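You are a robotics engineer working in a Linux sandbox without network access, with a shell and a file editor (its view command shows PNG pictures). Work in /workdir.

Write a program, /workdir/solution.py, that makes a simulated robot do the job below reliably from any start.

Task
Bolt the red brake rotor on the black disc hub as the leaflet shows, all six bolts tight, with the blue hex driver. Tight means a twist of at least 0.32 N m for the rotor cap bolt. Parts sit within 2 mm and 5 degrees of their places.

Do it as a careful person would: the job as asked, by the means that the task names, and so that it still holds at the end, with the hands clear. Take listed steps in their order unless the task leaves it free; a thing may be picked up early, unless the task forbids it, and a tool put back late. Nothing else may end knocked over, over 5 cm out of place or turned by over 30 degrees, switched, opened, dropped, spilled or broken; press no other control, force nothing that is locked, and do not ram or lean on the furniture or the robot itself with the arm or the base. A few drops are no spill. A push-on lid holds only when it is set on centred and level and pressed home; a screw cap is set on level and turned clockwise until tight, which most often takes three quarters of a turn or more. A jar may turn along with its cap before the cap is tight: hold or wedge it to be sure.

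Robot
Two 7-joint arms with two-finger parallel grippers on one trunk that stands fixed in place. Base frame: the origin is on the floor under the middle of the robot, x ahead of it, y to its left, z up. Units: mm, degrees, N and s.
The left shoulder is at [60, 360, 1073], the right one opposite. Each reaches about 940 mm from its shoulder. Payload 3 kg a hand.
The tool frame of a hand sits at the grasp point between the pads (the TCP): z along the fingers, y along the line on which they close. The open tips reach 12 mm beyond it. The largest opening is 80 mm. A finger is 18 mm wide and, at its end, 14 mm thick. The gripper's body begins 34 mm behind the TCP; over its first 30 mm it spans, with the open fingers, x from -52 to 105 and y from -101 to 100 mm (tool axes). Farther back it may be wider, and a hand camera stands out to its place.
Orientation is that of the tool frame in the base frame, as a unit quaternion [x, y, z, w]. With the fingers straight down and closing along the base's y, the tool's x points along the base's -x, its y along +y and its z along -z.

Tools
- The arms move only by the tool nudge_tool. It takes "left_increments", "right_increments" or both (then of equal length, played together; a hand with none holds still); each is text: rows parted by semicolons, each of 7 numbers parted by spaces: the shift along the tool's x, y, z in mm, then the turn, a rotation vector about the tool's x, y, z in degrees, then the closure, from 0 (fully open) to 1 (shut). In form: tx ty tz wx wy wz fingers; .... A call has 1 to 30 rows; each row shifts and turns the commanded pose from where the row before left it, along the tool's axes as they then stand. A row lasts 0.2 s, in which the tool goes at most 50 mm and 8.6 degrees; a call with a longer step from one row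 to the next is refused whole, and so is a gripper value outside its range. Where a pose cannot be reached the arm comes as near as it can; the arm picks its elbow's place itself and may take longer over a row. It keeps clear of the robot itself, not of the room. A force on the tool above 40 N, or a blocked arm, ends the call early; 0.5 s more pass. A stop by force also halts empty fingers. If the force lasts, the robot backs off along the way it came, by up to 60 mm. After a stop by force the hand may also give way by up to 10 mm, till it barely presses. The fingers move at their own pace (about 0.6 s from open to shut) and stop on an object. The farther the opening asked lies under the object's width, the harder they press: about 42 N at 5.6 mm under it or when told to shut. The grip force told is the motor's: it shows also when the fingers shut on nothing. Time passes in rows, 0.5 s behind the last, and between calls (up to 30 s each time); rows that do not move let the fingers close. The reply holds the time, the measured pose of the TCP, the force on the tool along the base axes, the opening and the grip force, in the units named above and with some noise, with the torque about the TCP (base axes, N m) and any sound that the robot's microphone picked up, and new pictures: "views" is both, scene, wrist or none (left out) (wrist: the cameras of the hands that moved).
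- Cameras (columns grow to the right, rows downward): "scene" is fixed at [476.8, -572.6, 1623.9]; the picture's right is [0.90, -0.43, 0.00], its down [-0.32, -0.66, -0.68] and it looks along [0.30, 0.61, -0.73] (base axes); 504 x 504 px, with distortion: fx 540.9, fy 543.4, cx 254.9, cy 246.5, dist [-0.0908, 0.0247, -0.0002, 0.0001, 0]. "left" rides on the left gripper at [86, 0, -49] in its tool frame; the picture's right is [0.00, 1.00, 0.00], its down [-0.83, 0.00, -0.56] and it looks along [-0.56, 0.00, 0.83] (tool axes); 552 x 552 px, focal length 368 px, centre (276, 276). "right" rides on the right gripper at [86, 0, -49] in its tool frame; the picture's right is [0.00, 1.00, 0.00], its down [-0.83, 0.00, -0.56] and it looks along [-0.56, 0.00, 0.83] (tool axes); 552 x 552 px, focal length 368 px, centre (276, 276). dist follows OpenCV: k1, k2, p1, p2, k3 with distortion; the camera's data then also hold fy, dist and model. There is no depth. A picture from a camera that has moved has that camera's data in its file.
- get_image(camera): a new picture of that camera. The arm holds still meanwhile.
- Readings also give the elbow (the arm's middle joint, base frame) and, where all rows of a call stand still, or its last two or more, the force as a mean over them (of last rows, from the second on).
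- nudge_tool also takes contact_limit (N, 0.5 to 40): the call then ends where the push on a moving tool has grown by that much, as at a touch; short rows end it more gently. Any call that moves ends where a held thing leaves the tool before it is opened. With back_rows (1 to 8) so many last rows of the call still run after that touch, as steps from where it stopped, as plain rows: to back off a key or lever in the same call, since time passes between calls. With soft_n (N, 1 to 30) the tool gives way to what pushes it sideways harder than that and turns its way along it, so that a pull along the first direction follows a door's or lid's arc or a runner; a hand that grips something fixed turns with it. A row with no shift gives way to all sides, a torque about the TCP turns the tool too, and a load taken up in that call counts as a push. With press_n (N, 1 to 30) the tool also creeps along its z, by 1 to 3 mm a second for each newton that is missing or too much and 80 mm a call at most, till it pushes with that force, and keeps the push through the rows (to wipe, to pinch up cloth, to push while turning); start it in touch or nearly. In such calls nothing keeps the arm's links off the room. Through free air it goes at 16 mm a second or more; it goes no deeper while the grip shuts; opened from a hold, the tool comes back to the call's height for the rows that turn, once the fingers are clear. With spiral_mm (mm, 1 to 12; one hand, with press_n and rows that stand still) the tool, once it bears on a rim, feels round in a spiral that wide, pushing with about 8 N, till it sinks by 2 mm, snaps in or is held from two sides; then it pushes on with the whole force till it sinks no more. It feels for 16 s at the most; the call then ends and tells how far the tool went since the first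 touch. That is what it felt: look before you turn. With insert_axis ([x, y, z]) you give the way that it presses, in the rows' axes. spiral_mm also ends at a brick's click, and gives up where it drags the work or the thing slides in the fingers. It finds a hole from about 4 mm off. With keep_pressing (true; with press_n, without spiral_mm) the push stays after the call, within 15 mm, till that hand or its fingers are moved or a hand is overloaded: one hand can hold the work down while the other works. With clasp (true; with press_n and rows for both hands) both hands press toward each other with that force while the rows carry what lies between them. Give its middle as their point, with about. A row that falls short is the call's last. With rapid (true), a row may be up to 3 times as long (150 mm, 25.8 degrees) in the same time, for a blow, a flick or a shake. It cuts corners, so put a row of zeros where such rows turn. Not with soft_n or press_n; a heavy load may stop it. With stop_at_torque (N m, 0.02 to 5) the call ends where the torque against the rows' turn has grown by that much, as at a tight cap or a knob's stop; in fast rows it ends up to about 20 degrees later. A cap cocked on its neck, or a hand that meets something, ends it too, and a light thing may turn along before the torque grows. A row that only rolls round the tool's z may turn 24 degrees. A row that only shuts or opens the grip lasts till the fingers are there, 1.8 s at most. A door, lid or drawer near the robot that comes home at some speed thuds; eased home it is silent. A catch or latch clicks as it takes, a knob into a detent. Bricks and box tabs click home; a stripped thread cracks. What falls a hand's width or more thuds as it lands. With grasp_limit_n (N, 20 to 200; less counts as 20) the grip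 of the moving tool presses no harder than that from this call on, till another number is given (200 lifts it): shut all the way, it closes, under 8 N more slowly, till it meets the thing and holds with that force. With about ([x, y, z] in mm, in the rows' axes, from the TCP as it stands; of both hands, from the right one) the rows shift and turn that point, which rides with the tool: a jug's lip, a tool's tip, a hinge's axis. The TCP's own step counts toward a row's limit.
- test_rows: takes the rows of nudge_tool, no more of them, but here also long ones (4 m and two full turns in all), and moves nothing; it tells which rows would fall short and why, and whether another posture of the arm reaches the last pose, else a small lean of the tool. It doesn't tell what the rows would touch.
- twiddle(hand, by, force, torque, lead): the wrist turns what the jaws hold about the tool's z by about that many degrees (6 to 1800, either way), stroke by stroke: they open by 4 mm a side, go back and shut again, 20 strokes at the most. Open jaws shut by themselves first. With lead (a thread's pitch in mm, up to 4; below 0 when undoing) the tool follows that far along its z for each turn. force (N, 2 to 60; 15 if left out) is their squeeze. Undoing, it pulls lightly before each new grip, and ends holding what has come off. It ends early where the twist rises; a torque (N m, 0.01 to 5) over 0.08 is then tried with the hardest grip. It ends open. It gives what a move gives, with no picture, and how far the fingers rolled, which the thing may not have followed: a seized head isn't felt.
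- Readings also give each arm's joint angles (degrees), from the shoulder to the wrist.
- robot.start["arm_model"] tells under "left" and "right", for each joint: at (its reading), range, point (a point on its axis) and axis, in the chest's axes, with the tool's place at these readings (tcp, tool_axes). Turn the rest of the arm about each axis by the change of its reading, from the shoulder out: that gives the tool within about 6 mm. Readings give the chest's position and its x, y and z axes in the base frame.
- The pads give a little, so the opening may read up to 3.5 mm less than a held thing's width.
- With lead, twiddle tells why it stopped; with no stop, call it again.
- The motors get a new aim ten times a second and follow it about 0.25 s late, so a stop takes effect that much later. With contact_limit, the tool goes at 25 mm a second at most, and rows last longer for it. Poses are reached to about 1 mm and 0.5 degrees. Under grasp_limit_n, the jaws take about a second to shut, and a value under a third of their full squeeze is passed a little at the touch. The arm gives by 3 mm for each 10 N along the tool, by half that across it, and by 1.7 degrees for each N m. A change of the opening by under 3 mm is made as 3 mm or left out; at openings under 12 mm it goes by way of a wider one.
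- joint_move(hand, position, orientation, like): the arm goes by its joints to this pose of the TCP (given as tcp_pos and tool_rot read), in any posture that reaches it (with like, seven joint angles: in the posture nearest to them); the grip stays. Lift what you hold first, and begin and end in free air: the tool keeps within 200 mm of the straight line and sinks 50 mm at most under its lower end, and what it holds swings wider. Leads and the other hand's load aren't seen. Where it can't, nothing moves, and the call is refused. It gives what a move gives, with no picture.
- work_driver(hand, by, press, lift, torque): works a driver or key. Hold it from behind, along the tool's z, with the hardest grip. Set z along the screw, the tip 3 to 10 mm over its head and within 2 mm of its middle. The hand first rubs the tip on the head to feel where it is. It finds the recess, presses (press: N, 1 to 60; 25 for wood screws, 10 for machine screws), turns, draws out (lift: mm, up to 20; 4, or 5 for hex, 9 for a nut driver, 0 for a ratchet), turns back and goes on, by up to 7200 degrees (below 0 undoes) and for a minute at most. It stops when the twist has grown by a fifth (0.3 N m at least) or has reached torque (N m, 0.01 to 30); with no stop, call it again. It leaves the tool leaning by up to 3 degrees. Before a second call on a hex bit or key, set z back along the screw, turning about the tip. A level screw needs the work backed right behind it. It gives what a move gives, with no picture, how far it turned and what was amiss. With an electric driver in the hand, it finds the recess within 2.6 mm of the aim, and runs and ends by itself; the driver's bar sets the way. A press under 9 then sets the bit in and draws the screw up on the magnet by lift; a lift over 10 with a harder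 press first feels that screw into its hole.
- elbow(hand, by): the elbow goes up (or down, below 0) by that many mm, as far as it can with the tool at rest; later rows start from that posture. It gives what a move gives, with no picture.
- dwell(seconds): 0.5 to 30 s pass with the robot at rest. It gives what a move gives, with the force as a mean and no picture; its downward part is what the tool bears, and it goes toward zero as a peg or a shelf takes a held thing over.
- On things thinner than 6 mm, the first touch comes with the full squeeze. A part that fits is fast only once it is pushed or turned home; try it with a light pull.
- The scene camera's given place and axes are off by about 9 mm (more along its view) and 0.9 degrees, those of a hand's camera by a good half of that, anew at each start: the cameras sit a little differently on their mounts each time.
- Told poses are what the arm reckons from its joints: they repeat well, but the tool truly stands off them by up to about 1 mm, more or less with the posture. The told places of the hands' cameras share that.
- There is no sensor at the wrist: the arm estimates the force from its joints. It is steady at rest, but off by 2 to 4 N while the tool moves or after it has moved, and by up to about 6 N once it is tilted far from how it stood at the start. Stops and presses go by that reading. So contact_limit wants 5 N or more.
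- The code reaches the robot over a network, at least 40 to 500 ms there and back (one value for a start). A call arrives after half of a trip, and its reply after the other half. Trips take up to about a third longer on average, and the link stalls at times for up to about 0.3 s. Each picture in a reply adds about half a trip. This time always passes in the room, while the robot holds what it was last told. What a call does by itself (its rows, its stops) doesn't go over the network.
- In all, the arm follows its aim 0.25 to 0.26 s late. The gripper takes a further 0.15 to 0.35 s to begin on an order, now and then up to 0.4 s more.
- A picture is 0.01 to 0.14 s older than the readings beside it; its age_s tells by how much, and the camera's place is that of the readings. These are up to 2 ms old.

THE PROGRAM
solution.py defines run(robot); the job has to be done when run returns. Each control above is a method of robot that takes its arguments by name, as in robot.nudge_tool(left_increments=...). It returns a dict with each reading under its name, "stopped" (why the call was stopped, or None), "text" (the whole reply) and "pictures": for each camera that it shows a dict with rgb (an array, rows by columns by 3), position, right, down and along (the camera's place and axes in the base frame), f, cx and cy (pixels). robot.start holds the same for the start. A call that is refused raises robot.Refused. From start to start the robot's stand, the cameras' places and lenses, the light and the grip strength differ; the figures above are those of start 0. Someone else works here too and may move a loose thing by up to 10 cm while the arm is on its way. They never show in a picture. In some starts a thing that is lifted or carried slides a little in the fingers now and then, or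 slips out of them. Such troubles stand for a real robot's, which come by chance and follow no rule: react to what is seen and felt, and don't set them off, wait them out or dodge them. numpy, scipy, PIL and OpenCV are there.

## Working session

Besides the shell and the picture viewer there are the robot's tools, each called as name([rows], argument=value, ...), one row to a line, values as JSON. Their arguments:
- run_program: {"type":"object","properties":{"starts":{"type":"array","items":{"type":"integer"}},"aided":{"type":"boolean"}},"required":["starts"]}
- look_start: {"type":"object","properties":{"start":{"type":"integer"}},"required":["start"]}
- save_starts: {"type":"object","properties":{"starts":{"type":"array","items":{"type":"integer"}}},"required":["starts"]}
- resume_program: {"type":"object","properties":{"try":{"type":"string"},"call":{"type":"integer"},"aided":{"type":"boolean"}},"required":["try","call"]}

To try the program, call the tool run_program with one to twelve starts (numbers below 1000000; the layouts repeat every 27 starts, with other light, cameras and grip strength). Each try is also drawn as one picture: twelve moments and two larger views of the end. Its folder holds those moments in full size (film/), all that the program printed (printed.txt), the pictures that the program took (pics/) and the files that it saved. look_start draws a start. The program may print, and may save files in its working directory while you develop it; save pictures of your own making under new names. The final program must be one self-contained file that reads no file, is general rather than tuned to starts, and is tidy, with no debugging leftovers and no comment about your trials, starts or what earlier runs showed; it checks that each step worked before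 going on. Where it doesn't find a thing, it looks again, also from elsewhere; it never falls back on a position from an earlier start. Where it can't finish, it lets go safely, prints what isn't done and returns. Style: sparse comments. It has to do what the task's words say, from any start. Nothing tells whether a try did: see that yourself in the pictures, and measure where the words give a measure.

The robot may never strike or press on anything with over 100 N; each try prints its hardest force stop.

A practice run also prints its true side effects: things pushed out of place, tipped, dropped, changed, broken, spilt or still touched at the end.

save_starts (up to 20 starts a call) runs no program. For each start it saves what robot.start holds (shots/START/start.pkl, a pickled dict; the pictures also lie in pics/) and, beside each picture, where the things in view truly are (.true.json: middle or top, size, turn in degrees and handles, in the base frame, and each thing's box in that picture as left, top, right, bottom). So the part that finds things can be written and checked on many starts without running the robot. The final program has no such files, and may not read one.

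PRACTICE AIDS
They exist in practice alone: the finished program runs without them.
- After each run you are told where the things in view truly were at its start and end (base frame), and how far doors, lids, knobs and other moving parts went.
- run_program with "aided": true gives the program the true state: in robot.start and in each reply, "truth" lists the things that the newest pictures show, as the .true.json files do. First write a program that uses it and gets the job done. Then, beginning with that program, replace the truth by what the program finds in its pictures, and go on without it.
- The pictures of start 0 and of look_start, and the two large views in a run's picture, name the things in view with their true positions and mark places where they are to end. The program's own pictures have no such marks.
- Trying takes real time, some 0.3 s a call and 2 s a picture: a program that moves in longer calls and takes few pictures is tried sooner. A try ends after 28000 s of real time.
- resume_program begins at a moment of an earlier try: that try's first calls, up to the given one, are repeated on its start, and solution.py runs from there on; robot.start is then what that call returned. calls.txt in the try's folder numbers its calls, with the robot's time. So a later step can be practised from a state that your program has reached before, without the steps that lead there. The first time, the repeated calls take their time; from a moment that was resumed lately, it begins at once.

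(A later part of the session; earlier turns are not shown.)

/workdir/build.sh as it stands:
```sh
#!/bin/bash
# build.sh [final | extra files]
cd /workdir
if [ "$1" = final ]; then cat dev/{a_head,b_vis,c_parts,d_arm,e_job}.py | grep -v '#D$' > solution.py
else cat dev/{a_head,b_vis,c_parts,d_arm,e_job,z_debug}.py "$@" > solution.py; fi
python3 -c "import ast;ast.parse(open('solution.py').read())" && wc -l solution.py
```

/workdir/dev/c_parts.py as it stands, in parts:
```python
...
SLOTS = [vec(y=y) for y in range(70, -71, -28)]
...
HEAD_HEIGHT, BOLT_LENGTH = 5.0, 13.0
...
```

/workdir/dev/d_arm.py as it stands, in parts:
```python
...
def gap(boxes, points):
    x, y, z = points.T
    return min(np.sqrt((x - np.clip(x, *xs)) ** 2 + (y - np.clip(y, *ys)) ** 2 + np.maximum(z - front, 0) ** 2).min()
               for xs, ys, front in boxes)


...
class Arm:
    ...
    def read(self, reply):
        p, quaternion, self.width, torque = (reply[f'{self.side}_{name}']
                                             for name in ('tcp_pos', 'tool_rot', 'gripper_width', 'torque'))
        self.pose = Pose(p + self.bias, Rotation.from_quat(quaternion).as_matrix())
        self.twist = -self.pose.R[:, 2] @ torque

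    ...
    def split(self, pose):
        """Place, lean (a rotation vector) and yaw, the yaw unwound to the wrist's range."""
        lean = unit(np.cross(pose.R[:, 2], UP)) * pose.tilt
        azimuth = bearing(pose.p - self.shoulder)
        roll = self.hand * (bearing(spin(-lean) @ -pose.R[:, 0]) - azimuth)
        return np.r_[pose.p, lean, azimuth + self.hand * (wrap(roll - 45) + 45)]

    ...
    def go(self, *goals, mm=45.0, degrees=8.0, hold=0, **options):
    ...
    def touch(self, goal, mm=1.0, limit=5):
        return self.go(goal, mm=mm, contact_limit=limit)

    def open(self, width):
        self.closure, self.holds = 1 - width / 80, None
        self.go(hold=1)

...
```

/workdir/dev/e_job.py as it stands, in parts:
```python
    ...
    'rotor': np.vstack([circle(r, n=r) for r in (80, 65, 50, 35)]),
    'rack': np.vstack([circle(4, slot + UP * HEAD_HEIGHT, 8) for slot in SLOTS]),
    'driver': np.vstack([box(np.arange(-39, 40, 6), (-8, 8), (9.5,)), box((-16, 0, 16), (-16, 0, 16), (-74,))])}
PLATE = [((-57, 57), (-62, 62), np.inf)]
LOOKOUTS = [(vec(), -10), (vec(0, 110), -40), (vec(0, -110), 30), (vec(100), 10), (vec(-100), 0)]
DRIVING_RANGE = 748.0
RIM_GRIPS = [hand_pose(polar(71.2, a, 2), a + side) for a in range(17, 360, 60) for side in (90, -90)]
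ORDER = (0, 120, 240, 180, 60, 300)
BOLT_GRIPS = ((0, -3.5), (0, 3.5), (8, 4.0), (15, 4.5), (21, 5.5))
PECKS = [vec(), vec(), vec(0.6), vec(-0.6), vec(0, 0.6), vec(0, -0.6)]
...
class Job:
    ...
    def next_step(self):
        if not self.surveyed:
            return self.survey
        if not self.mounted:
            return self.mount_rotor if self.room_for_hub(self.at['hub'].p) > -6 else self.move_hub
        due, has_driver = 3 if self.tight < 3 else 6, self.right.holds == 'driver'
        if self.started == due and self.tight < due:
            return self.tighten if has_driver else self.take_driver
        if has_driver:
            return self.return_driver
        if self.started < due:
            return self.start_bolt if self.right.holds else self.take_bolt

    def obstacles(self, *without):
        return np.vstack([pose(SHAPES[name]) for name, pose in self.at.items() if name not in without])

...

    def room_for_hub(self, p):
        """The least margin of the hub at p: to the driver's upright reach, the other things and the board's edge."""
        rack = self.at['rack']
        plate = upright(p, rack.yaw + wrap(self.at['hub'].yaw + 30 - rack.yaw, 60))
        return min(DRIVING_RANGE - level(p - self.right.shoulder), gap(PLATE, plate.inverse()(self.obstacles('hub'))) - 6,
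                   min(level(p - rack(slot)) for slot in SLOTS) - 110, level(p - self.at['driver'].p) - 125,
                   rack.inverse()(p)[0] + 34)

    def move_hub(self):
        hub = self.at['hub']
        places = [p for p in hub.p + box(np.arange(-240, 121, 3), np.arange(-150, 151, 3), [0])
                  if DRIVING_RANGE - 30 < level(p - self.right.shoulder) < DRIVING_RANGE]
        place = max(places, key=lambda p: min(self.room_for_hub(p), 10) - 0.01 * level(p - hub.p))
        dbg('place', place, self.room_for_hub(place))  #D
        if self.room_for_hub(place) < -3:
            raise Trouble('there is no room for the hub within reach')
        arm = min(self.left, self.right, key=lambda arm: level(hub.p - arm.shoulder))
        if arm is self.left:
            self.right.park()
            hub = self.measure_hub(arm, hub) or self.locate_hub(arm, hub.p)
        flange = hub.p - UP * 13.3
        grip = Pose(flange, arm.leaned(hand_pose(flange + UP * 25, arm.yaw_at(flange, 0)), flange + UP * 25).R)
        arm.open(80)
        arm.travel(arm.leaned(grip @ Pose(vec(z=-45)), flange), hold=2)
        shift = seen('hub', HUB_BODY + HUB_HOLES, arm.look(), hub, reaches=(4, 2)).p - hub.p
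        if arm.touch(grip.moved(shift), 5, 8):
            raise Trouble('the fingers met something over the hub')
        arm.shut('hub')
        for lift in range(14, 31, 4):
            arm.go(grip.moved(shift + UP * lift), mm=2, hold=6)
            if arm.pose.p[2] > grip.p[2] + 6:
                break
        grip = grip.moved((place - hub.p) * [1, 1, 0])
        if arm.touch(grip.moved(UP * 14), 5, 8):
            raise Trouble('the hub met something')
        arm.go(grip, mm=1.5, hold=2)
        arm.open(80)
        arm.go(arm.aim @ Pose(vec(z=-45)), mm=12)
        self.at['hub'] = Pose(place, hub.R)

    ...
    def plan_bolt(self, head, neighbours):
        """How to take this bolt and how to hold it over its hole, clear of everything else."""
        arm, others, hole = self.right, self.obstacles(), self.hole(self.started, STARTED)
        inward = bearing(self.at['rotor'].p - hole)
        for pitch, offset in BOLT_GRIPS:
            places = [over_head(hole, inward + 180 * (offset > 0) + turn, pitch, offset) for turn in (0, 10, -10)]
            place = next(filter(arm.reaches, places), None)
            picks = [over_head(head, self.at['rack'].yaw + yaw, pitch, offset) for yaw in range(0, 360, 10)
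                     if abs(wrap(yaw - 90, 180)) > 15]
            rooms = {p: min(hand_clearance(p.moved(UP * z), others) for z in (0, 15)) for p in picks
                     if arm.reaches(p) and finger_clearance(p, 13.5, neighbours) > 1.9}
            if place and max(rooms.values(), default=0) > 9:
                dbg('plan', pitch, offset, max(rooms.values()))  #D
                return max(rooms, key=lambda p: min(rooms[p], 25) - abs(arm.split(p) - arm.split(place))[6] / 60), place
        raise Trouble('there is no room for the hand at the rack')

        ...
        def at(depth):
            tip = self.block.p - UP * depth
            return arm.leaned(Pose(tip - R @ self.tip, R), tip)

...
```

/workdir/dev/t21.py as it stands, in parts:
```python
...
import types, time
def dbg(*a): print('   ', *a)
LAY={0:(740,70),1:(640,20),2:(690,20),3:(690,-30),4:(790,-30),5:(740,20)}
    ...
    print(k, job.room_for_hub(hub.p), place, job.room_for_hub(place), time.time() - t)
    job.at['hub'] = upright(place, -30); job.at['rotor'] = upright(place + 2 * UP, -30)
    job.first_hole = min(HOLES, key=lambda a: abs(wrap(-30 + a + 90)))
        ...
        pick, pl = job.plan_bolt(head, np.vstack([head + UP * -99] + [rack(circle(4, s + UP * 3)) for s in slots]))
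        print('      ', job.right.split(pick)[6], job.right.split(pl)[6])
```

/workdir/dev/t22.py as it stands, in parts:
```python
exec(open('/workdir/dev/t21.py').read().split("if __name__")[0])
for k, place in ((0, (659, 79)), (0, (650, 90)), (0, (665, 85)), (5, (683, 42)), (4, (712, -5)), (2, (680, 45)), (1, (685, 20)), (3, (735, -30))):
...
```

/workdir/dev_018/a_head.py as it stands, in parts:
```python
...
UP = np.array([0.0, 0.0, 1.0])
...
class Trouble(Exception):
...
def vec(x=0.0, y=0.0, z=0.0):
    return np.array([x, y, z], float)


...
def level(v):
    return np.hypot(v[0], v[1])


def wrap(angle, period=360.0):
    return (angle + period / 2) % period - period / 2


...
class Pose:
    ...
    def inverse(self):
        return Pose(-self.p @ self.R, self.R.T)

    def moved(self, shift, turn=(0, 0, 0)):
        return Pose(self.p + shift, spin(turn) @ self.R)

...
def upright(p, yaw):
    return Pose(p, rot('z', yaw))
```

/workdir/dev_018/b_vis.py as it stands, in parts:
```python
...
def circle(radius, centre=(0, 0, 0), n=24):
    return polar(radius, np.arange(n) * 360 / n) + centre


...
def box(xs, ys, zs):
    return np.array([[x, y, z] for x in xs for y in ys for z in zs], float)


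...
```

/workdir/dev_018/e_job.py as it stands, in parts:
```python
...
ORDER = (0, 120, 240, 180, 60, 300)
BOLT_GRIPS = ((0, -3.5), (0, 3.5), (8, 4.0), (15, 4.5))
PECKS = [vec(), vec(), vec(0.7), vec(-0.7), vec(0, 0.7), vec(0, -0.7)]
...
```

```bash
cd /workdir && python3 - <<'EOF'
p='/workdir/dev/e_job.py'; s=open(p).read()
a=s.index('    def room_for_hub'); b=s.index("        arm = min(self.left, self.right, key=lambda arm: level(hub.p")
s=s[:a]+'''    def room_for_plate(self, p):
        yaw = self.at['rack'].yaw
        return gap(PLATE, upright(p, yaw + wrap(self.at['hub'].yaw + 30 - yaw, 60)).inverse()(self.obstacles('hub')))

    def room_for_hub(self, p):
        """The least margin of the hub at p: to the driver's upright reach, the other things and the board's edge."""
        rack = self.at['rack']
        return min(DRIVING_RANGE - level(p - self.right.shoulder), self.room_for_plate(p) - 5,
                   min(level(p - rack(slot)) for slot in SLOTS) - 128, level(p - self.at['driver'].p) - 125,
                   rack.inverse()(p)[0] + 42)

    def move_hub(self):
        hub = self.at['hub']
        places = [p for p in hub.p + box(np.arange(-240, 121, 3), np.arange(-150, 151, 3), [0])
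                  if DRIVING_RANGE - 50 < level(p - self.right.shoulder) < DRIVING_RANGE]
        place = max(places, key=lambda p: min(self.room_for_hub(p), 10) - 0.01 * level(p - hub.p))
        dbg('place', place, self.room_for_hub(place))  #D
        if self.room_for_hub(place) < -2:
            raise Trouble('there is no room for the hub within reach')
        corners = [hub.p + (place - hub.p) * share for share in (0.5, vec(1, 0), vec(0, 1))]
        corner = max(corners, key=lambda corner: min(self.room_for_plate(p) for end in (hub.p, place)
                                                     for p in np.linspace(corner, end, 6, endpoint=False)))
'''+s[b:]
s=s.replace('''        grip = grip.moved((place - hub.p) * [1, 1, 0])
        if arm.touch(grip.moved(UP * 14), 5, 8):
            raise Trouble('the hub met something')
        arm.go(grip, mm=1.5, hold=2)
''','''        way = [grip.moved((p - hub.p) * [1, 1, 0] + UP * 14) for p in (corner, place)]
        if arm.go(*way, mm=5, contact_limit=8):
            raise Trouble('the hub met something')
        arm.go(way[-1].moved(-UP * 14), mm=1.5, hold=2)
''')
s=s.replace("DRIVING_RANGE = 748.0","DRIVING_RANGE = 754.0")
s=s.replace("self.room_for_hub(self.at['hub'].p) > -6","self.room_for_hub(self.at['hub'].p) > -5")
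s=s.replace("((0, -3.5), (0, 3.5), (8, 4.0), (15, 4.5), (21, 5.5))","((0, -3.5), (0, 3.5), (8, 4.0), (15, 4.5))")
s=s.replace("default=0) > 9:","default=0) > 8:")
s=s.replace("""    'rack': np.vstack([circle(4, slot + UP * HEAD_HEIGHT, 8) for slot in SLOTS]),""","""    'rack': box((-7, 7), np.linspace(-82, 82, 15), [2]),""")
open(p,'w').write(s)
p='/workdir/dev/t21.py'; s=open(p).read()
s=s.replace("<= -6","<= -5").replace("DRIVING_RANGE - 30","DRIVING_RANGE - 50")
s=s.replace("    job.at['hub'] = upright(place","""    corners = [hub.p + (place - hub.p) * share for share in (0.5, vec(1, 0), vec(0, 1))]
    print([min(self.room_for_plate(p) for end in (hub.p, place) for p in np.linspace(corner, end, 6, endpoint=False)) for corner in corners])
    job.at['hub'] = upright(place""")
s=s.replace("print('      ', job.right.split(pick)[6], job.right.split(pl)[6])","print('      %.0f %.0f' % (job.right.split(pick)[6], job.right.split(pl)[6]))").replace("def dbg(*a): print('   ', *a)","def dbg(*a): print('   ', *a, end='')")
open(p,'w').write(s)
EOF
python3 dev/t21.py; ./build.sh
```

```text
0 -88.92644993498686 [653.  97. 930.] 4.280006047777306 0.16015291213989258
[np.float64(9.488867395772136), np.float64(19.345752880286966), np.float64(1.0121843874886594)]
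    plan 0 -3.5 44.799999999999955      30 87
    plan 0 -3.5 40.42784544702335      10 207
    plan 0 -3.5 28.422225158897614      -10 -33
    plan 0 3.5 31.070993668990788      -30 87
    plan 0 -3.5 14.589985913894369      110 147
    plan 15 4.5 16.51215569269347      110 207
1 9.931142241337227 [685.  20. 930.] 9.931142241337227 0.00028228759765625
[np.float64(28.012184387488688), np.float64(28.012184387488688), np.float64(28.012184387488688)]
    plan 0 -3.5 44.799999999999955      30 87
    plan 0 -3.5 40.42784544702325      10 207
    plan 0 -3.5 30.69198665044623      0 -33
    plan 0 3.5 17.710143489338268      10 87
    plan 0 -3.5 17.588127430187114      10 147
    plan 0 -3.5 9.181451619607685      50 27
2 -20.61280650399783 [696.  38. 930.] 2.61393493804556 0.17000055313110352
[np.float64(11.512184387488688), np.float64(13.012184387488688), np.float64(10.012184387488688)]
    plan 0 -3.5 44.799999999999955      30 87
    plan 0 -3.5 40.42784544702325      10 207
    plan 0 -3.5 24.972583261816762      0 -33
    plan 0 3.5 31.669872981077845      210 87
    plan 0 -3.5 15.61593270898806      40 147
    plan 15 4.5 12.313442773615474      50 207
3 2.6512128179083447 [735. -30. 930.] 2.6512128179083447 0.0003097057342529297
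[np.float64(28.012184387488688), np.float64(28.012184387488688), np.float64(28.012184387488688)]
    plan 0 -3.5 44.799999999999955      30 87
    plan 0 -3.5 40.42784544702325      10 207
    plan 0 -3.5 30.69198665044623      0 -33
    plan 0 -3.5 22.83985792396319      10 -83
    plan 0 -3.5 17.588127430187114      10 147
    plan 0 -3.5 9.181451619607742      50 27
4 -88.33306951585371 [706.   0. 930.] 6.268615775110577 0.16229701042175293
[np.float64(6.769988146151955), np.float64(15.557307436814096), np.float64(0.0)]
    plan 0 -3.5 44.799999999999955      30 87
    plan 0 -3.5 40.427845447023344      10 207
    plan 0 -3.5 30.52282002531183      -10 -33
    plan 0 3.5 34.49564145956762      -30 87
    plan 0 -3.5 15.42253059475874      110 147
    plan 8 4.0 9.585668750844206      110 207
5 -64.55054822533714 [656.  50. 930.] 6.268615775110577 0.17279982566833496
[np.float64(6.769988146151955), np.float64(15.557307436814096), np.float64(0.0)]
    plan 0 -3.5 44.799999999999955      30 87
    plan 0 -3.5 40.427845447023344      10 207
    plan 0 -3.5 30.52282002531183      -10 -33
    plan 0 3.5 34.49564145956759      -30 87
    plan 0 -3.5 15.42253059475877      110 147
    plan 8 4.0 9.585668750844263      110 207
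1120 solution.py
```

run_program(starts=[100,101,102,103,104,105,106,107,108,109,110,111], aided=true)

```text
start 100: the program ran to its end; ended at 215 s after 128 calls; force stops 0; side effects: blue driver is still touched; picture: runs/022_start100/film.png
truly, at the start (base frame, mm): red brake rotor middle [710.0, 140.0, 838.0], turned -70.0 degrees; rotor cap bolt middle [640.0, -130.0, 825.0], turned -90.0 degrees; rotor cap bolt middle [640.0, -158.0, 825.0], turned -90.0 degrees; rotor cap bolt middle [640.0, -186.0, 825.0], turned -90.0 degrees; rotor cap bolt middle [640.0, -214.0, 825.0], turned -90.0 degrees; rotor cap bolt middle [640.0, -242.0, 825.0], turned -90.0 degrees; rotor cap bolt middle [640.0, -270.0, 825.0], turned -90.0 degrees; blue hex driver middle [750.0, -220.0, 871.0], turned -90.0 degrees; black disc hub middle [735.0, -30.0, 877.0], turned -90.0 degrees; rotor job board middle [690.0, -30.0, 824.0], turned -90.0 degrees; rotor leaflet middle [910.0, -280.0, 933.0], turned -90.0 degrees; green star driver middle [680.0, 429.0, 806.0], turned -90.0 degrees
truly, at the end (base frame, mm): red brake rotor middle [735.0, -30.0, 931.0], turned -90.0 degrees; rotor cap bolt middle [640.0, -130.0, 825.0], turned -90.0 degrees; rotor cap bolt middle [640.0, -158.0, 825.0], turned -90.0 degrees; rotor cap bolt middle [640.0, -186.0, 825.0], turned -90.0 degrees; rotor cap bolt middle [717.0, -18.0, 936.0], turned -123.0 degrees; rotor cap bolt middle [755.0, -20.0, 936.0], turned 109.0 degrees; rotor cap bolt middle [734.0, -52.0, 936.0], turned -38.0 degrees; blue hex driver middle [750.0, -220.0, 921.0], turned -90.0 degrees; rotor leaflet middle [910.0, -280.0, 933.0], turned -90.0 degrees; black disc hub middle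 [735.0, -30.0, 877.0], turned -90.0 degrees; rotor job board middle [690.0, -30.0, 824.0], turned -90.0 degrees; wavy brake rotor middle [1134.0, -301.0, 1172.0], turned -88.0 degrees; green star driver middle [680.0, 429.0, 806.0], turned -90.0 degrees; slotted brake rotor middle [1075.0, 25.0, 801.0], turned -80.0 degrees
Trouble: take_driver the driver is not where it should be
at call 126 214.8

start 101: the program ran to its end; ended at 105 s after 59 calls; force stops 0; side effects: red rotor is still touched; picture: runs/022_start101/film.png
truly, at the start (base frame, mm): red brake rotor middle [810.0, 140.0, 838.0], turned -70.0 degrees; rotor cap bolt middle [740.0, -130.0, 825.0], turned -90.0 degrees; rotor cap bolt middle [740.0, -158.0, 825.0], turned -90.0 degrees; rotor cap bolt middle [740.0, -186.0, 825.0], turned -90.0 degrees; rotor cap bolt middle [740.0, -214.0, 825.0], turned -90.0 degrees; rotor cap bolt middle [740.0, -242.0, 825.0], turned -90.0 degrees; rotor cap bolt middle [740.0, -270.0, 825.0], turned -90.0 degrees; blue hex driver middle [850.0, -220.0, 871.0], turned -90.0 degrees; green star driver middle [780.0, 429.0, 806.0], turned -90.0 degrees; black disc hub middle [835.0, -30.0, 877.0], turned -90.0 degrees; rotor job board middle [790.0, -30.0, 824.0], turned -90.0 degrees
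truly, at the end (base frame, mm): red brake rotor middle [707.0, 3.0, 963.0], turned -90.0 degrees; rotor cap bolt middle [740.0, -130.0, 825.0], turned -90.0 degrees; rotor cap bolt middle [740.0, -158.0, 825.0], turned -90.0 degrees; rotor cap bolt middle [740.0, -186.0, 825.0], turned -90.0 degrees; rotor cap bolt middle [740.0, -214.0, 825.0], turned -90.0 degrees; rotor cap bolt middle [740.0, -242.0, 825.0], turned -90.0 degrees; rotor cap bolt middle [740.0, -270.0, 825.0], turned -90.0 degrees; black disc hub middle [707.0, 2.0, 877.0], turned -90.0 degrees; rotor job board middle [790.0, -30.0, 824.0], turned -90.0 degrees; blue hex driver middle [850.0, -220.0, 871.0], turned -90.0 degrees
Trouble: mount_rotor the rotor is not where it should be
at call 57 104.6

start 102: the program ran to its end; ended at 82 s after 46 calls; force stops 0; side effects: disc hub is still touched; picture: runs/022_start102/film.png
truly, at the start (base frame, mm): red brake rotor middle [760.0, 190.0, 838.0], turned -70.0 degrees; rotor cap bolt middle [690.0, -80.0, 825.0], turned -90.0 degrees; rotor cap bolt middle [690.0, -108.0, 825.0], turned -90.0 degrees; rotor cap bolt middle [690.0, -136.0, 825.0], turned -90.0 degrees; rotor cap bolt middle [690.0, -164.0, 825.0], turned -90.0 degrees; rotor cap bolt middle [690.0, -192.0, 825.0], turned -90.0 degrees; rotor cap bolt middle [690.0, -220.0, 825.0], turned -90.0 degrees; green star driver middle [730.0, 479.0, 806.0], turned -90.0 degrees; black disc hub middle [785.0, 20.0, 877.0], turned -90.0 degrees; rotor job board middle [740.0, 20.0, 824.0], turned -90.0 degrees; blue hex driver middle [800.0, -170.0, 871.0], turned -90.0 degrees
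truly, at the end (base frame, mm): red brake rotor middle [760.0, 190.0, 838.0], turned -70.0 degrees; rotor cap bolt middle [690.0, -80.0, 825.0], turned -90.0 degrees; rotor cap bolt middle [690.0, -108.0, 825.0], turned -90.0 degrees; rotor cap bolt middle [690.0, -136.0, 825.0], turned -90.0 degrees; rotor cap bolt middle [690.0, -164.0, 825.0], turned -90.0 degrees; rotor cap bolt middle [690.0, -192.0, 825.0], turned -90.0 degrees; rotor cap bolt middle [690.0, -220.0, 825.0], turned -90.0 degrees; black disc hub middle [655.0, 40.0, 877.0], turned -82.0 degrees; rotor job board middle [740.0, 20.0, 824.0], turned -90.0 degrees; blue hex driver middle [800.0, -170.0, 871.0], turned -90.0 degrees; rotor leaflet middle [960.0, -230.0, 933.0], turned -90.0 degrees
Trouble: move_hub the hub is not in the fingers
at call 44 81.6

start 103: the program ran to its end; ended at 957 s after 445 calls; force stops 0; side effects: none; picture: runs/022_start103/film.png
truly, at the start (base frame, mm): red brake rotor middle [710.0, 140.0, 838.0], turned -70.0 degrees; rotor cap bolt middle [640.0, -130.0, 825.0], turned -90.0 degrees; rotor cap bolt middle [640.0, -158.0, 825.0], turned -90.0 degrees; rotor cap bolt middle [640.0, -186.0, 825.0], turned -90.0 degrees; rotor cap bolt middle [640.0, -214.0, 825.0], turned -90.0 degrees; rotor cap bolt middle [640.0, -242.0, 825.0], turned -90.0 degrees; rotor cap bolt middle [640.0, -270.0, 825.0], turned -90.0 degrees; blue hex driver middle [750.0, -220.0, 871.0], turned -90.0 degrees; black disc hub middle [735.0, -30.0, 877.0], turned -90.0 degrees; rotor job board middle [690.0, -30.0, 824.0], turned -90.0 degrees; green star driver middle [680.0, 429.0, 806.0], turned -90.0 degrees
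truly, at the end (base frame, mm): red brake rotor middle [736.0, -30.0, 931.0], turned -91.0 degrees; rotor cap bolt middle [716.0, -40.0, 931.0], turned -99.0 degrees; rotor cap bolt middle [754.0, -42.0, 931.0], turned 57.0 degrees; rotor cap bolt middle [737.0, -8.0, 931.0], turned 180.0 degrees; rotor cap bolt middle [718.0, -18.0, 931.0], turned -113.0 degrees; rotor cap bolt middle [756.0, -20.0, 931.0], turned 117.0 degrees; rotor cap bolt middle [735.0, -52.0, 931.0], turned -26.0 degrees; green star driver middle [680.0, 429.0, 806.0], turned -90.0 degrees

start 104: the program ran to its end; ended at 61 s after 40 calls; force stops 0; side effects: disc hub is still touched; picture: runs/022_start104/film.png
truly, at the start (base frame, mm): red brake rotor middle [810.0, 140.0, 838.0], turned -70.0 degrees; rotor cap bolt middle [740.0, -130.0, 825.0], turned -90.0 degrees; rotor cap bolt middle [740.0, -158.0, 825.0], turned -90.0 degrees; rotor cap bolt middle [740.0, -186.0, 825.0], turned -90.0 degrees; rotor cap bolt middle [740.0, -214.0, 825.0], turned -90.0 degrees; rotor cap bolt middle [740.0, -242.0, 825.0], turned -90.0 degrees; rotor cap bolt middle [740.0, -270.0, 825.0], turned -90.0 degrees; green star driver middle [780.0, 429.0, 806.0], turned -90.0 degrees; black disc hub middle [835.0, -30.0, 877.0], turned -90.0 degrees; rotor job board middle [790.0, -30.0, 824.0], turned -90.0 degrees
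truly, at the end (base frame, mm): red brake rotor middle [810.0, 140.0, 838.0], turned -70.0 degrees; rotor cap bolt middle [740.0, -158.0, 825.0], turned -90.0 degrees; rotor cap bolt middle [740.0, -186.0, 825.0], turned -90.0 degrees; rotor cap bolt middle [740.0, -214.0, 825.0], turned -90.0 degrees; rotor cap bolt middle [740.0, -242.0, 825.0], turned -90.0 degrees; rotor cap bolt middle [740.0, -270.0, 825.0], turned -90.0 degrees; black disc hub middle [835.0, -32.0, 877.0], turned -90.0 degrees; rotor job board middle [790.0, -30.0, 824.0], turned -90.0 degrees; blue hex driver middle [850.0, -220.0, 871.0], turned -90.0 degrees; rotor leaflet middle [1010.0, -280.0, 933.0], turned -90.0 degrees; slotted brake rotor middle [1175.0, 25.0, 801.0], turned -80.0 degrees
Trouble: move_hub the hub is not in the fingers
at call 38 60.9

start 105: the program ran to its end; ended at 406 s after 213 calls; force stops 0; side effects: blue driver is still touched; picture: runs/022_start105/film.png
truly, at the start (base frame, mm): red brake rotor middle [760.0, 190.0, 838.0], turned -70.0 degrees; rotor cap bolt middle [690.0, -80.0, 825.0], turned -90.0 degrees; rotor cap bolt middle [690.0, -108.0, 825.0], turned -90.0 degrees; rotor cap bolt middle [690.0, -136.0, 825.0], turned -90.0 degrees; rotor cap bolt middle [690.0, -164.0, 825.0], turned -90.0 degrees; rotor cap bolt middle [690.0, -192.0, 825.0], turned -90.0 degrees; rotor cap bolt middle [690.0, -220.0, 825.0], turned -90.0 degrees; blue hex driver middle [800.0, -170.0, 871.0], turned -90.0 degrees
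truly, at the end (base frame, mm): red brake rotor middle [656.0, 51.0, 931.0], turned -90.0 degrees; rotor cap bolt middle [690.0, -80.0, 825.0], turned -90.0 degrees; rotor cap bolt middle [690.0, -108.0, 825.0], turned -90.0 degrees; rotor cap bolt middle [690.0, -136.0, 825.0], turned -90.0 degrees; rotor cap bolt middle [637.0, 63.0, 936.0], turned -114.0 degrees; rotor cap bolt middle [675.0, 61.0, 934.0], turned -43.0 degrees; rotor cap bolt middle [654.0, 29.0, 931.0], turned -27.0 degrees; blue hex driver middle [676.0, 62.0, 1004.0], turned 39.0 degrees; black disc hub middle [655.0, 51.0, 877.0], turned -90.0 degrees; rotor job board middle [740.0, 20.0, 824.0], turned -90.0 degrees; rotor leaflet middle [960.0, -230.0, 933.0], turned -90.0 degrees; green star driver middle [730.0, 479.0, 806.0], turned -90.0 degrees
Trouble: tighten the driver does not take the bolt
at call 211 405.5

start 106: the program ran to its end; ended at 609 s after 277 calls; force stops 0; side effects: none; picture: runs/022_start106/film.png
truly, at the start (base frame, mm): red brake rotor middle [810.0, 140.0, 838.0], turned -70.0 degrees; rotor cap bolt middle [740.0, -130.0, 825.0], turned -90.0 degrees; rotor cap bolt middle [740.0, -158.0, 825.0], turned -90.0 degrees; rotor cap bolt middle [740.0, -186.0, 825.0], turned -90.0 degrees; rotor cap bolt middle [740.0, -214.0, 825.0], turned -90.0 degrees; rotor cap bolt middle [740.0, -242.0, 825.0], turned -90.0 degrees; rotor cap bolt middle [740.0, -270.0, 825.0], turned -90.0 degrees; black disc hub middle [835.0, -30.0, 877.0], turned -90.0 degrees; rotor job board middle [790.0, -30.0, 824.0], turned -90.0 degrees
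truly, at the end (base frame, mm): red brake rotor middle [704.0, -1.0, 931.0], turned -91.0 degrees; rotor cap bolt middle [740.0, -130.0, 825.0], turned -90.0 degrees; rotor cap bolt middle [740.0, -158.0, 825.0], turned -90.0 degrees; rotor cap bolt middle [740.0, -186.0, 825.0], turned -90.0 degrees; rotor cap bolt middle [724.0, 9.0, 931.0], turned 114.0 degrees; rotor cap bolt middle [702.0, -22.0, 931.0], turned 2.0 degrees; blue hex driver middle [849.0, -221.0, 871.0], turned -90.0 degrees; rotor job board middle [790.0, -30.0, 824.0], turned -90.0 degrees; black disc hub middle [704.0, 0.0, 877.0], turned -91.0 degrees; rotor leaflet middle [1010.0, -280.0, 933.0], turned -90.0 degrees
Trouble: take_bolt the bolt is not where it should be
at call 275 607.9

start 107: the program ran to its end; ended at 114 s after 67 calls; force stops 0; side effects: red rotor is still touched; picture: runs/022_start107/film.png
truly, at the start (base frame, mm): red brake rotor middle [760.0, 190.0, 838.0], turned -70.0 degrees; rotor cap bolt middle [690.0, -80.0, 825.0], turned -90.0 degrees; rotor cap bolt middle [690.0, -108.0, 825.0], turned -90.0 degrees; rotor cap bolt middle [690.0, -136.0, 825.0], turned -90.0 degrees; rotor cap bolt middle [690.0, -164.0, 825.0], turned -90.0 degrees; rotor cap bolt middle [690.0, -192.0, 825.0], turned -90.0 degrees; rotor cap bolt middle [690.0, -220.0, 825.0], turned -90.0 degrees; blue hex driver middle [800.0, -170.0, 871.0], turned -90.0 degrees; rotor job board middle [740.0, 20.0, 824.0], turned -90.0 degrees; black disc hub middle [785.0, 20.0, 877.0], turned -90.0 degrees
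truly, at the end (base frame, mm): red brake rotor middle [657.0, 49.0, 932.0], turned -90.0 degrees; rotor cap bolt middle [690.0, -80.0, 825.0], turned -90.0 degrees; rotor cap bolt middle [690.0, -108.0, 825.0], turned -90.0 degrees; rotor cap bolt middle [690.0, -136.0, 825.0], turned -90.0 degrees; rotor cap bolt middle [690.0, -164.0, 825.0], turned -90.0 degrees; rotor cap bolt middle [690.0, -192.0, 825.0], turned -90.0 degrees; rotor cap bolt middle [690.0, -220.0, 825.0], turned -90.0 degrees; black disc hub middle [657.0, 49.0, 877.0], turned -90.0 degrees; rotor job board middle [740.0, 20.0, 824.0], turned -90.0 degrees; blue hex driver middle [800.0, -170.0, 871.0], turned -90.0 degrees
Trouble: mount_rotor the hub was not felt under the rotor
at call 65 114.0

start 108: the program ran to its end; ended at 80 s after 45 calls; force stops 0; side effects: disc hub is still touched; picture: runs/022_start108/film.png
truly, at the start (base frame, mm): red brake rotor middle [760.0, 240.0, 838.0], turned -70.0 degrees; rotor cap bolt middle [690.0, -30.0, 825.0], turned -90.0 degrees; rotor cap bolt middle [690.0, -58.0, 825.0], turned -90.0 degrees; rotor cap bolt middle [690.0, -86.0, 825.0], turned -90.0 degrees; rotor cap bolt middle [690.0, -114.0, 825.0], turned -90.0 degrees; rotor cap bolt middle [690.0, -142.0, 825.0], turned -90.0 degrees; rotor cap bolt middle [690.0, -170.0, 825.0], turned -90.0 degrees; blue hex driver middle [800.0, -120.0, 871.0], turned -90.0 degrees; rotor leaflet middle [960.0, -180.0, 933.0], turned -90.0 degrees; rotor job board middle [740.0, 70.0, 824.0], turned -90.0 degrees; black disc hub middle [785.0, 70.0, 877.0], turned -90.0 degrees; green star driver middle [730.0, 529.0, 806.0], turned -90.0 degrees
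truly, at the end (base frame, mm): red brake rotor middle [760.0, 240.0, 838.0], turned -70.0 degrees; rotor cap bolt middle [690.0, -30.0, 825.0], turned -90.0 degrees; rotor cap bolt middle [690.0, -58.0, 825.0], turned -90.0 degrees; rotor cap bolt middle [690.0, -86.0, 825.0], turned -90.0 degrees; rotor cap bolt middle [690.0, -114.0, 825.0], turned -90.0 degrees; rotor cap bolt middle [690.0, -142.0, 825.0], turned -90.0 degrees; rotor cap bolt middle [690.0, -170.0, 825.0], turned -90.0 degrees; black disc hub middle [785.0, 67.0, 877.0], turned -89.0 degrees; rotor job board middle [740.0, 70.0, 824.0], turned -90.0 degrees; blue hex driver middle [800.0, -120.0, 871.0], turned -90.0 degrees; rotor leaflet middle [960.0, -180.0, 933.0], turned -90.0 degrees; slotted brake rotor middle [1125.0, 125.0, 801.0], turned -80.0 degrees; green star driver middle [730.0, 529.0, 806.0], turned -90.0 degrees
Trouble: move_hub the hub is not in the fingers
at call 43 79.3

start 109: the program ran to its end; ended at 96 s after 51 calls; force stops 0; side effects: red rotor is still touched; picture: runs/022_start109/film.png
truly, at the start (base frame, mm): red brake rotor middle [660.0, 190.0, 838.0], turned -70.0 degrees; rotor cap bolt middle [590.0, -80.0, 825.0], turned -90.0 degrees; rotor cap bolt middle [590.0, -108.0, 825.0], turned -90.0 degrees; rotor cap bolt middle [590.0, -136.0, 825.0], turned -90.0 degrees; rotor cap bolt middle [590.0, -164.0, 825.0], turned -90.0 degrees; rotor cap bolt middle [590.0, -192.0, 825.0], turned -90.0 degrees; rotor cap bolt middle [590.0, -220.0, 825.0], turned -90.0 degrees; blue hex driver middle [700.0, -170.0, 871.0], turned -90.0 degrees; rotor leaflet middle [860.0, -230.0, 933.0], turned -90.0 degrees; black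 disc hub middle [685.0, 20.0, 877.0], turned -90.0 degrees; rotor job board middle [640.0, 20.0, 824.0], turned -90.0 degrees; green star driver middle [630.0, 479.0, 806.0], turned -90.0 degrees
truly, at the end (base frame, mm): red brake rotor middle [685.0, 20.0, 932.0], turned -91.0 degrees; rotor cap bolt middle [590.0, -80.0, 825.0], turned -90.0 degrees; rotor cap bolt middle [590.0, -108.0, 825.0], turned -90.0 degrees; rotor cap bolt middle [590.0, -136.0, 825.0], turned -90.0 degrees; rotor cap bolt middle [590.0, -164.0, 825.0], turned -90.0 degrees; rotor cap bolt middle [590.0, -192.0, 825.0], turned -90.0 degrees; rotor cap bolt middle [590.0, -220.0, 825.0], turned -90.0 degrees; black disc hub middle [685.0, 20.0, 877.0], turned -90.0 degrees; rotor job board middle [640.0, 20.0, 824.0], turned -90.0 degrees; blue hex driver middle [700.0, -170.0, 871.0], turned -90.0 degrees; rotor leaflet middle [860.0, -230.0, 933.0], turned -90.0 degrees; green star driver middle [630.0, 479.0, 806.0], turned -90.0 degrees; slotted brake rotor middle [1025.0, 75.0, 801.0], turned -80.0 degrees
Trouble: mount_rotor the hub was not felt under the rotor
at call 49 95.1

start 110: the program ran to its end; ended at 77 s after 45 calls; force stops 0; side effects: disc hub is still touched; picture: runs/022_start110/film.png
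truly, at the start (base frame, mm): red brake rotor middle [710.0, 190.0, 838.0], turned -70.0 degrees; rotor cap bolt middle [640.0, -80.0, 825.0], turned -90.0 degrees; rotor cap bolt middle [640.0, -136.0, 825.0], turned -90.0 degrees; rotor cap bolt middle [640.0, -164.0, 825.0], turned -90.0 degrees; rotor cap bolt middle [640.0, -192.0, 825.0], turned -90.0 degrees; rotor cap bolt middle [640.0, -220.0, 825.0], turned -90.0 degrees; blue hex driver middle [750.0, -170.0, 871.0], turned -90.0 degrees; black disc hub middle [735.0, 20.0, 877.0], turned -90.0 degrees; rotor leaflet middle [910.0, -230.0, 933.0], turned -90.0 degrees; rotor job board middle [690.0, 20.0, 824.0], turned -90.0 degrees; green star driver middle [680.0, 479.0, 806.0], turned -90.0 degrees
truly, at the end (base frame, mm): red brake rotor middle [710.0, 190.0, 838.0], turned -70.0 degrees; rotor cap bolt middle [640.0, -80.0, 825.0], turned -90.0 degrees; rotor cap bolt middle [640.0, -108.0, 825.0], turned -90.0 degrees; rotor cap bolt middle [640.0, -136.0, 825.0], turned -90.0 degrees; rotor cap bolt middle [640.0, -164.0, 825.0], turned -90.0 degrees; rotor cap bolt middle [640.0, -192.0, 825.0], turned -90.0 degrees; rotor cap bolt middle [640.0, -220.0, 825.0], turned -90.0 degrees; black disc hub middle [734.0, 21.0, 877.0], turned -88.0 degrees; rotor job board middle [690.0, 20.0, 824.0], turned -90.0 degrees; blue hex driver middle [750.0, -170.0, 871.0], turned -90.0 degrees; rotor leaflet middle [910.0, -230.0, 933.0], turned -90.0 degrees; slotted brake rotor middle [1075.0, 75.0, 801.0], turned -80.0 degrees
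Trouble: move_hub the hub is not in the fingers
at call 43 76.4

start 111: the program ran to its end; ended at 1013 s after 452 calls; force stops 0; side effects: blue driver is still touched; picture: runs/022_start111/film.png
truly, at the start (base frame, mm): red brake rotor middle [710.0, 140.0, 838.0], turned -70.0 degrees; rotor cap bolt middle [640.0, -130.0, 825.0], turned -90.0 degrees; rotor cap bolt middle [640.0, -158.0, 825.0], turned -90.0 degrees; rotor cap bolt middle [640.0, -186.0, 825.0], turned -90.0 degrees; rotor cap bolt middle [640.0, -214.0, 825.0], turned -90.0 degrees; rotor cap bolt middle [640.0, -242.0, 825.0], turned -90.0 degrees; rotor cap bolt middle [640.0, -270.0, 825.0], turned -90.0 degrees; blue hex driver middle [750.0, -220.0, 871.0], turned -90.0 degrees; black disc hub middle [735.0, -30.0, 877.0], turned -90.0 degrees; green star driver middle [680.0, 429.0, 806.0], turned -90.0 degrees; rotor job board middle [690.0, -30.0, 824.0], turned -90.0 degrees; rotor leaflet middle [910.0, -280.0, 933.0], turned -90.0 degrees
truly, at the end (base frame, mm): red brake rotor middle [737.0, -30.0, 931.0], turned -92.0 degrees; rotor cap bolt middle [717.0, -39.0, 931.0], turned -119.0 degrees; rotor cap bolt middle [755.0, -42.0, 931.0], turned 42.0 degrees; rotor cap bolt middle [738.0, -8.0, 931.0], turned 178.0 degrees; rotor cap bolt middle [719.0, -18.0, 931.0], turned -125.0 degrees; rotor cap bolt middle [756.0, -20.0, 931.0], turned 115.0 degrees; rotor cap bolt middle [735.0, -52.0, 931.0], turned -62.0 degrees; blue hex driver middle [750.0, -221.0, 911.0], turned -90.0 degrees; rotor leaflet middle [910.0, -280.0, 933.0], turned -90.0 degrees; black disc hub middle [737.0, -30.0, 877.0], turned -91.0 degrees; rotor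 job board middle [691.0, -30.0, 824.0], turned -90.0 degrees; slotted brake rotor middle [1075.0, 25.0, 801.0], turned -80.0 degrees; wavy brake rotor middle [1134.0, -301.0, 1172.0], turned -88.0 degrees
Trouble: return_driver the driver does not enter its block
at call 450 1012.4
```

```bash
cd /workdir; for s in 102 104 108 110; do echo == $s; sed -n '/===== survey/,$p' runs/022_start$s/trace.txt | grep -v 'look\|NOW' | tail -n 10 | cut -c1-200; done; for s in 101 105 106 107; do echo == $s; sed -n '/seen hub/,/===== move_hub/p' runs/022_start$s/trace.txt | cut -c1-200; done
```

```text
== 102
  37   62.7     l go 1 <772.17 37.60 1020.47 y124.80 t7.95> e [0.07 0.13 0.24] f [-0.50 -0.80 0.70] tw -0.16 w 80.10 g 0.10  
  38   64.8     l go 7 <783.07 20.80 960.27 y155.04 t2.14> e [-0.17  0.12  0.01] f [-0.50 -0.20 0.20] tw -0.10 w 80.10 g 0.00  
  39   64.8 seen hub <784.71 19.84 928.60 y-30.03 t0.00> 0.68 moved [-0.13 -0.09  0.  ]
  40   67.8     l go 10 <784.66 19.81 916.24 y155.04 t2.25> e [-0.05 -0.03  0.94] f [1.70 -0.30 1.50] tw 0.02 w 80.10 g 0.10  
  41   69.6     l go 1 <784.56 19.71 915.84 y155.04 t2.25> e [-0.15 -0.13  0.54] f [2.00 -0.10 1.40] tw -0.13 w 57.70 g 43.40  
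  42   70.4     l go 1 <784.56 19.71 915.84 y155.04 t2.25> e [-0.15 -0.13  0.54] f [1.90 -0.30 1.30] tw -0.14 w 57.70 g 43.70  
  43   74.5     l go 13 <784.76 19.51 929.64 y155.04 t2.14> e [ 0.05 -0.33  0.34] f [1.50 1.00 -18.80] tw -0.11 w 57.70 g 43.90  
  44   81.6     l go 30 <658.06 39.11 941.64 y154.93 t2.81> e [0. 0. 0.] f [0.40 0.40 4.40] tw -0.23 w 31.80 g 44.10 stopped in row 30 (left hand): the held thing left the tool; the commanded pose is 
  44   81.6 ##### TROUBLE the hub is not in the fingers
  44   81.6 ===== trouble
== 104
  31   49.4 place [705.58   0.06 929.16] 6.62
  32   50.6     r go 1 <814.11 -50.67 1018.24 y-126.88 t9.90> e [-0.1  -0.03  0.11] f [-3.70 -1.50 0.70] tw 0.08 w 80.00 g 0.00  
  33   52.8     r go 7 <825.11 -34.67 959.44 y-157.24 t14.22> e [ 0.56 -0.47 -0.09] f [-2.90 -0.90 -0.10] tw 0.15 w 80.00 g 0.00  
  34   52.8 seen hub <834.83 -30.05 929.16 y-30.08 t0.00> 0.71 moved [ 0.25 -0.11  0.  ]
  35   55.6     r go 10 <835.16 -30.50 915.50 y-157.11 t13.83> e [ 0.33 -0.45 -0.36] f [-2.00 -0.40 0.00] tw 0.11 w 80.00 g 0.00  
  36   57.3     r go 1 <834.96 -30.00 915.40 y-157.11 t13.83> e [ 0.13  0.05 -0.46] f [-1.80 -1.00 0.80] tw 0.14 w 58.00 g 22.80  
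  37   58.1     r go 1 <834.96 -30.00 915.40 y-157.11 t13.83> e [ 0.13  0.05 -0.46] f [-1.80 -1.00 0.80] tw 0.12 w 58.00 g 23.50  
  38   60.9     r go 13 <836.66 -29.90 933.60 y-157.07 t14.40> e [0. 0. 0.] f [-3.30 -1.00 -1.60] tw 0.09 w 48.00 g 22.00 stopped in row 9 (right hand): the held thing left the tool; the commanded pos
  38   60.9 ##### TROUBLE the hub is not in the fingers
  38   60.9 ===== trouble
== 108
  36   66.6 hub <784.37 70.62 928.96 y-30.01 t0.00> 0.93 0.60
  37   67.9     l go 1 <769.10 87.14 1018.85 y128.31 t8.15> e [-0.35  0.27 -0.09] f [-2.00 0.30 -0.50] tw -0.01 w 80.00 g 0.10  
  38   70.0     l go 7 <784.20 71.14 960.75 y158.21 t0.00> e [-0.16  0.52  0.09] f [-3.00 0.20 -2.00] tw 0.03 w 80.00 g 0.10  
  39   70.0 seen hub <784.41 70.67 928.96 y-30.03 t0.00> 0.66 moved [0.04 0.04 0.  ]
  40   72.9     l go 9 <783.69 70.91 915.68 y158.10 t0.00> e [-0.72  0.24  0.01] f [-2.40 1.90 -2.10] tw 0.11 w 80.00 g 0.00  
  41   75.1     l go 1 <783.59 70.71 915.78 y158.21 t0.00> e [-0.82  0.04  0.11] f [-2.50 1.50 -2.30] tw 0.06 w 57.90 g 27.20  
  42   76.0     l go 1 <783.59 70.71 915.78 y158.21 t0.00> e [-0.82  0.04  0.11] f [-2.70 1.50 -2.30] tw 0.09 w 57.90 g 27.10  
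  43   79.3     l go 13 <784.09 68.31 937.48 y158.10 t0.34> e [-0.32 -2.36  7.81] f [-2.80 -2.20 -6.00] tw -0.16 w 51.50 g 26.70  
  43   79.3 ##### TROUBLE the hub is not in the fingers
  43   79.3 ===== trouble
== 110
  36   64.0 hub <734.46 19.86 929.40 y-29.88 t0.00> 1.00 0.62
  37   65.2     l go 1 <723.60 38.18 1019.29 y123.27 t7.80> e [ 0.09 -0.03 -0.11] f [0.30 0.80 0.30] tw -0.01 w 80.00 g 0.00  
  38   67.3     l go 7 <735.10 20.08 961.49 y153.07 t0.11> e [0.64 0.22 0.39] f [0.50 0.00 -0.30] tw -0.08 w 80.00 g 0.00  
  39   67.3 seen hub <734.51 19.44 929.40 y-29.93 t0.00> 0.71 moved [ 0.05 -0.42  0.  ]
  40   70.4     l go 10 <734.63 19.70 916.31 y153.07 t0.11> e [0.13 0.26 0.21] f [0.50 -0.50 0.70] tw 0.15 w 80.00 g 0.00  
  41   72.2     l go 1 <734.83 19.30 916.81 y153.51 t0.00> e [ 0.33 -0.14  0.71] f [0.60 -0.40 -0.30] tw 0.15 w 57.80 g 25.10  
  42   73.1     l go 1 <734.83 19.30 916.81 y153.51 t0.00> e [ 0.33 -0.14  0.71] f [0.60 -0.20 -0.40] tw 0.13 w 57.80 g 24.90  
  43   76.4     l go 13 <735.83 18.20 933.41 y153.18 t0.51> e [0. 0. 0.] f [-0.40 -0.40 -2.50] tw 0.06 w 48.10 g 24.20 stopped in row 10 (left hand): the held thing left the tool; the commanded pose i
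  43   76.4 ##### TROUBLE the hub is not in the fingers
  43   76.4 ===== trouble
== 101
  34   55.1 seen hub <835.76 -29.99 929.74 y-30.05 t0.00> 0.68 moved [-0.13 -0.32  0.  ]
  35   57.9     r go 9 <836.10 -29.53 915.67 y-156.86 t14.20> e [ 0.33  0.46 -0.76] f [0.80 -1.00 1.00] tw 0.26 w 79.90 g 0.00  
  36   59.6     r go 1 <836.30 -29.43 916.37 y-156.86 t14.20> e [ 0.53  0.56 -0.06] f [1.00 -1.30 1.40] tw 0.37 w 57.80 g 23.70  
  37   60.5     r go 1 <836.30 -29.43 916.37 y-156.86 t14.20> e [ 0.53  0.56 -0.06] f [0.70 -1.40 1.40] tw 0.37 w 57.80 g 23.70  
  38   64.5     r go 13 <835.80 -29.23 930.07 y-156.87 t13.97> e [ 0.03  0.76 -0.36] f [0.70 -0.30 -18.30] tw 0.15 w 57.80 g 24.40  
  39   71.9     r go 30 <707.40 -7.33 929.27 y-156.87 t14.09> e [ 0.5   2.34 -1.16] f [0.70 -1.00 -17.90] tw 0.31 w 57.80 g 24.20  
  40   73.0     r go 2 <707.40 1.57 930.17 y-156.87 t14.09> e [ 0.5   1.24 -0.26] f [1.60 -1.50 -17.80] tw 0.10 w 57.80 g 24.10  
  41   76.1     r go 12 <708.00 2.67 916.87 y-156.86 t14.20> e [1.1  2.34 0.44] f [0.50 -0.30 -14.60] tw 0.18 w 57.80 g 23.20  
  42   78.5     r go 1 <707.60 2.47 915.37 y-156.86 t14.20> e [ 0.7   2.14 -1.06] f [0.10 -1.90 2.60] tw 0.34 w 79.90 g 0.00  
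  43   80.0     r go 4 <697.70 -1.93 958.07 y-156.86 t14.20> e [ 0.99  2.08 -1.98] f [1.40 -1.20 2.10] tw 0.12 w 79.90 g 0.10  
  43   80.0 ===== move_hub
== 105
  39   63.8 seen hub <784.28 19.11 929.29 y-29.98 t0.00> 0.69 moved [0.08 0.29 0.  ]
  40   66.3     l go 9 <784.43 19.82 916.39 y154.93 t2.03> e [0.15 0.71 0.4 ] f [-0.30 -1.40 0.90] tw -0.09 w 80.00 g 0.10  
  41   68.0     l go 1 <784.13 19.52 916.09 y154.46 t2.28> e [-0.15  0.41  0.1 ] f [-0.10 -0.50 1.70] tw 0.01 w 57.90 g 24.80  
  42   68.8     l go 1 <784.13 19.52 916.09 y154.46 t2.28> e [-0.15  0.41  0.1 ] f [-0.10 -0.50 1.60] tw 0.02 w 57.90 g 24.40  
  43   72.7     l go 13 <783.83 18.62 929.59 y154.46 t2.17> e [-0.45 -0.49 -0.4 ] f [-0.40 0.50 -18.00] tw -0.28 w 57.90 g 24.60  
  44   80.0     l go 30 <654.33 36.62 929.89 y154.46 t2.17> e [ 0.17  2.28 -0.1 ] f [-0.80 -0.70 -18.80] tw -0.12 w 57.90 g 25.00  
  45   81.2     l go 3 <654.23 51.32 930.69 y154.46 t2.17> e [0.07 1.98 0.7 ] f [-0.40 -1.70 -19.80] tw -0.06 w 57.90 g 25.40  
  46   84.2     l go 12 <653.93 51.12 915.99 y154.46 t2.17> e [-0.23  1.78 -0.  ] f [-0.20 0.90 -18.70] tw -0.08 w 57.90 g 25.10  
  47   85.5     l go 1 <653.93 51.12 917.09 y154.46 t2.28> e [-0.23  1.78  1.1 ] f [0.40 -0.70 0.90] tw -0.01 w 79.80 g 0.10  
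  48   86.9     l go 4 <651.93 52.42 961.49 y154.46 t2.28> e [-0.63  2.32  0.53] f [0.00 -0.80 0.00] tw -0.17 w 79.80 g 0.10  
  48   86.9 ===== move_hub
== 106
  34   56.6 seen hub <835.43 -29.80 930.14 y-30.10 t0.00> 0.68 moved [-0.2   0.19  0.  ]
  35   59.5     r go 9 <835.72 -30.64 917.26 y-156.99 t14.22> e [ 0.29 -0.84  0.42] f [-1.50 -1.80 -0.30] tw 0.16 w 80.00 g 0.10  
  36   61.5     r go 1 <835.42 -29.84 917.06 y-156.99 t14.22> e [-0.01 -0.04  0.22] f [-0.50 -2.10 -1.40] tw 0.15 w 57.60 g 40.90  
  37   62.4     r go 1 <835.42 -29.84 917.06 y-156.99 t14.22> e [-0.01 -0.04  0.22] f [-0.40 -2.00 -1.40] tw 0.07 w 57.60 g 41.00  
  38   66.5     r go 13 <836.12 -30.34 930.96 y-157.03 t14.01> e [ 0.69 -0.54  0.12] f [-0.80 -2.00 -20.70] tw 0.11 w 57.60 g 41.00  
  39   73.9     r go 30 <702.82 -16.54 931.06 y-157.02 t14.10> e [-0.8  -1.56  0.22] f [-1.10 -1.70 -19.70] tw 0.07 w 57.60 g 41.30  
  40   75.2     r go 3 <702.92 -0.84 929.86 y-157.02 t14.10> e [-0.7  -0.86 -0.98] f [0.90 -1.10 -20.90] tw -0.01 w 57.60 g 41.50  
  41   78.3     r go 12 <703.12 -0.74 918.56 y-156.88 t14.22> e [-0.5  -0.76  1.72] f [-3.20 -3.10 -14.40] tw 0.08 w 57.60 g 41.00  
  42   81.2     r go 1 <703.12 -1.14 917.66 y-156.89 t14.13> e [-0.5  -1.16  0.82] f [-0.60 -2.00 -0.90] tw 0.06 w 79.60 g 0.00  
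  43   82.8     r go 4 <693.02 -4.64 959.16 y-156.89 t14.13> e [-0.41 -0.32 -1.29] f [-1.00 -2.60 0.60] tw -0.01 w 79.60 g 0.10  
  43   82.8 ===== move_hub
== 107
  39   64.9 seen hub <784.54 20.96 929.75 y-29.94 t0.00> 0.47 moved [-0.7   0.08  0.  ]
  40   67.4     l go 9 <784.15 21.63 916.20 y154.82 t1.89> e [-0.4   0.67 -0.24] f [0.10 1.40 -0.40] tw 0.15 w 80.00 g 0.00  
  41   69.3     l go 1 <784.05 21.53 916.30 y154.82 t1.89> e [-0.5   0.57 -0.14] f [0.30 1.40 -0.60] tw 0.10 w 57.60 g 33.30  
  42   70.1     l go 1 <784.05 21.53 916.30 y154.82 t1.89> e [-0.5   0.57 -0.14] f [0.30 1.30 -0.60] tw 0.09 w 57.60 g 33.20  
  43   74.1     l go 13 <784.95 21.13 930.00 y154.82 t1.67> e [ 0.4   0.17 -0.44] f [0.30 1.10 -21.30] tw -0.00 w 57.60 g 33.30  
  44   80.8     l go 30 <655.45 40.93 932.90 y154.82 t1.78> e [0.11 1.06 2.46] f [-0.40 1.90 -19.30] tw -0.23 w 57.60 g 33.00  
  45   81.8     l go 2 <655.35 50.93 932.40 y154.82 t1.78> e [0.01 1.06 1.96] f [-1.60 2.80 -20.00] tw -0.10 w 57.60 g 32.60  
  46   85.0     l go 12 <655.65 50.93 918.40 y154.82 t1.78> e [0.31 1.06 1.96] f [-0.90 1.50 -19.40] tw 0.08 w 57.60 g 33.20  
  47   87.2     l go 1 <655.55 51.03 917.20 y154.82 t1.78> e [0.21 1.16 0.76] f [-0.30 2.30 -0.50] tw 0.03 w 79.70 g 0.00  
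  48   88.5     l go 4 <653.95 51.43 962.60 y154.82 t1.78> e [0.03 0.89 1.18] f [-0.30 1.90 -1.40] tw 0.06 w 79.70 g 0.10  
  48   88.5 ===== move_hub
```

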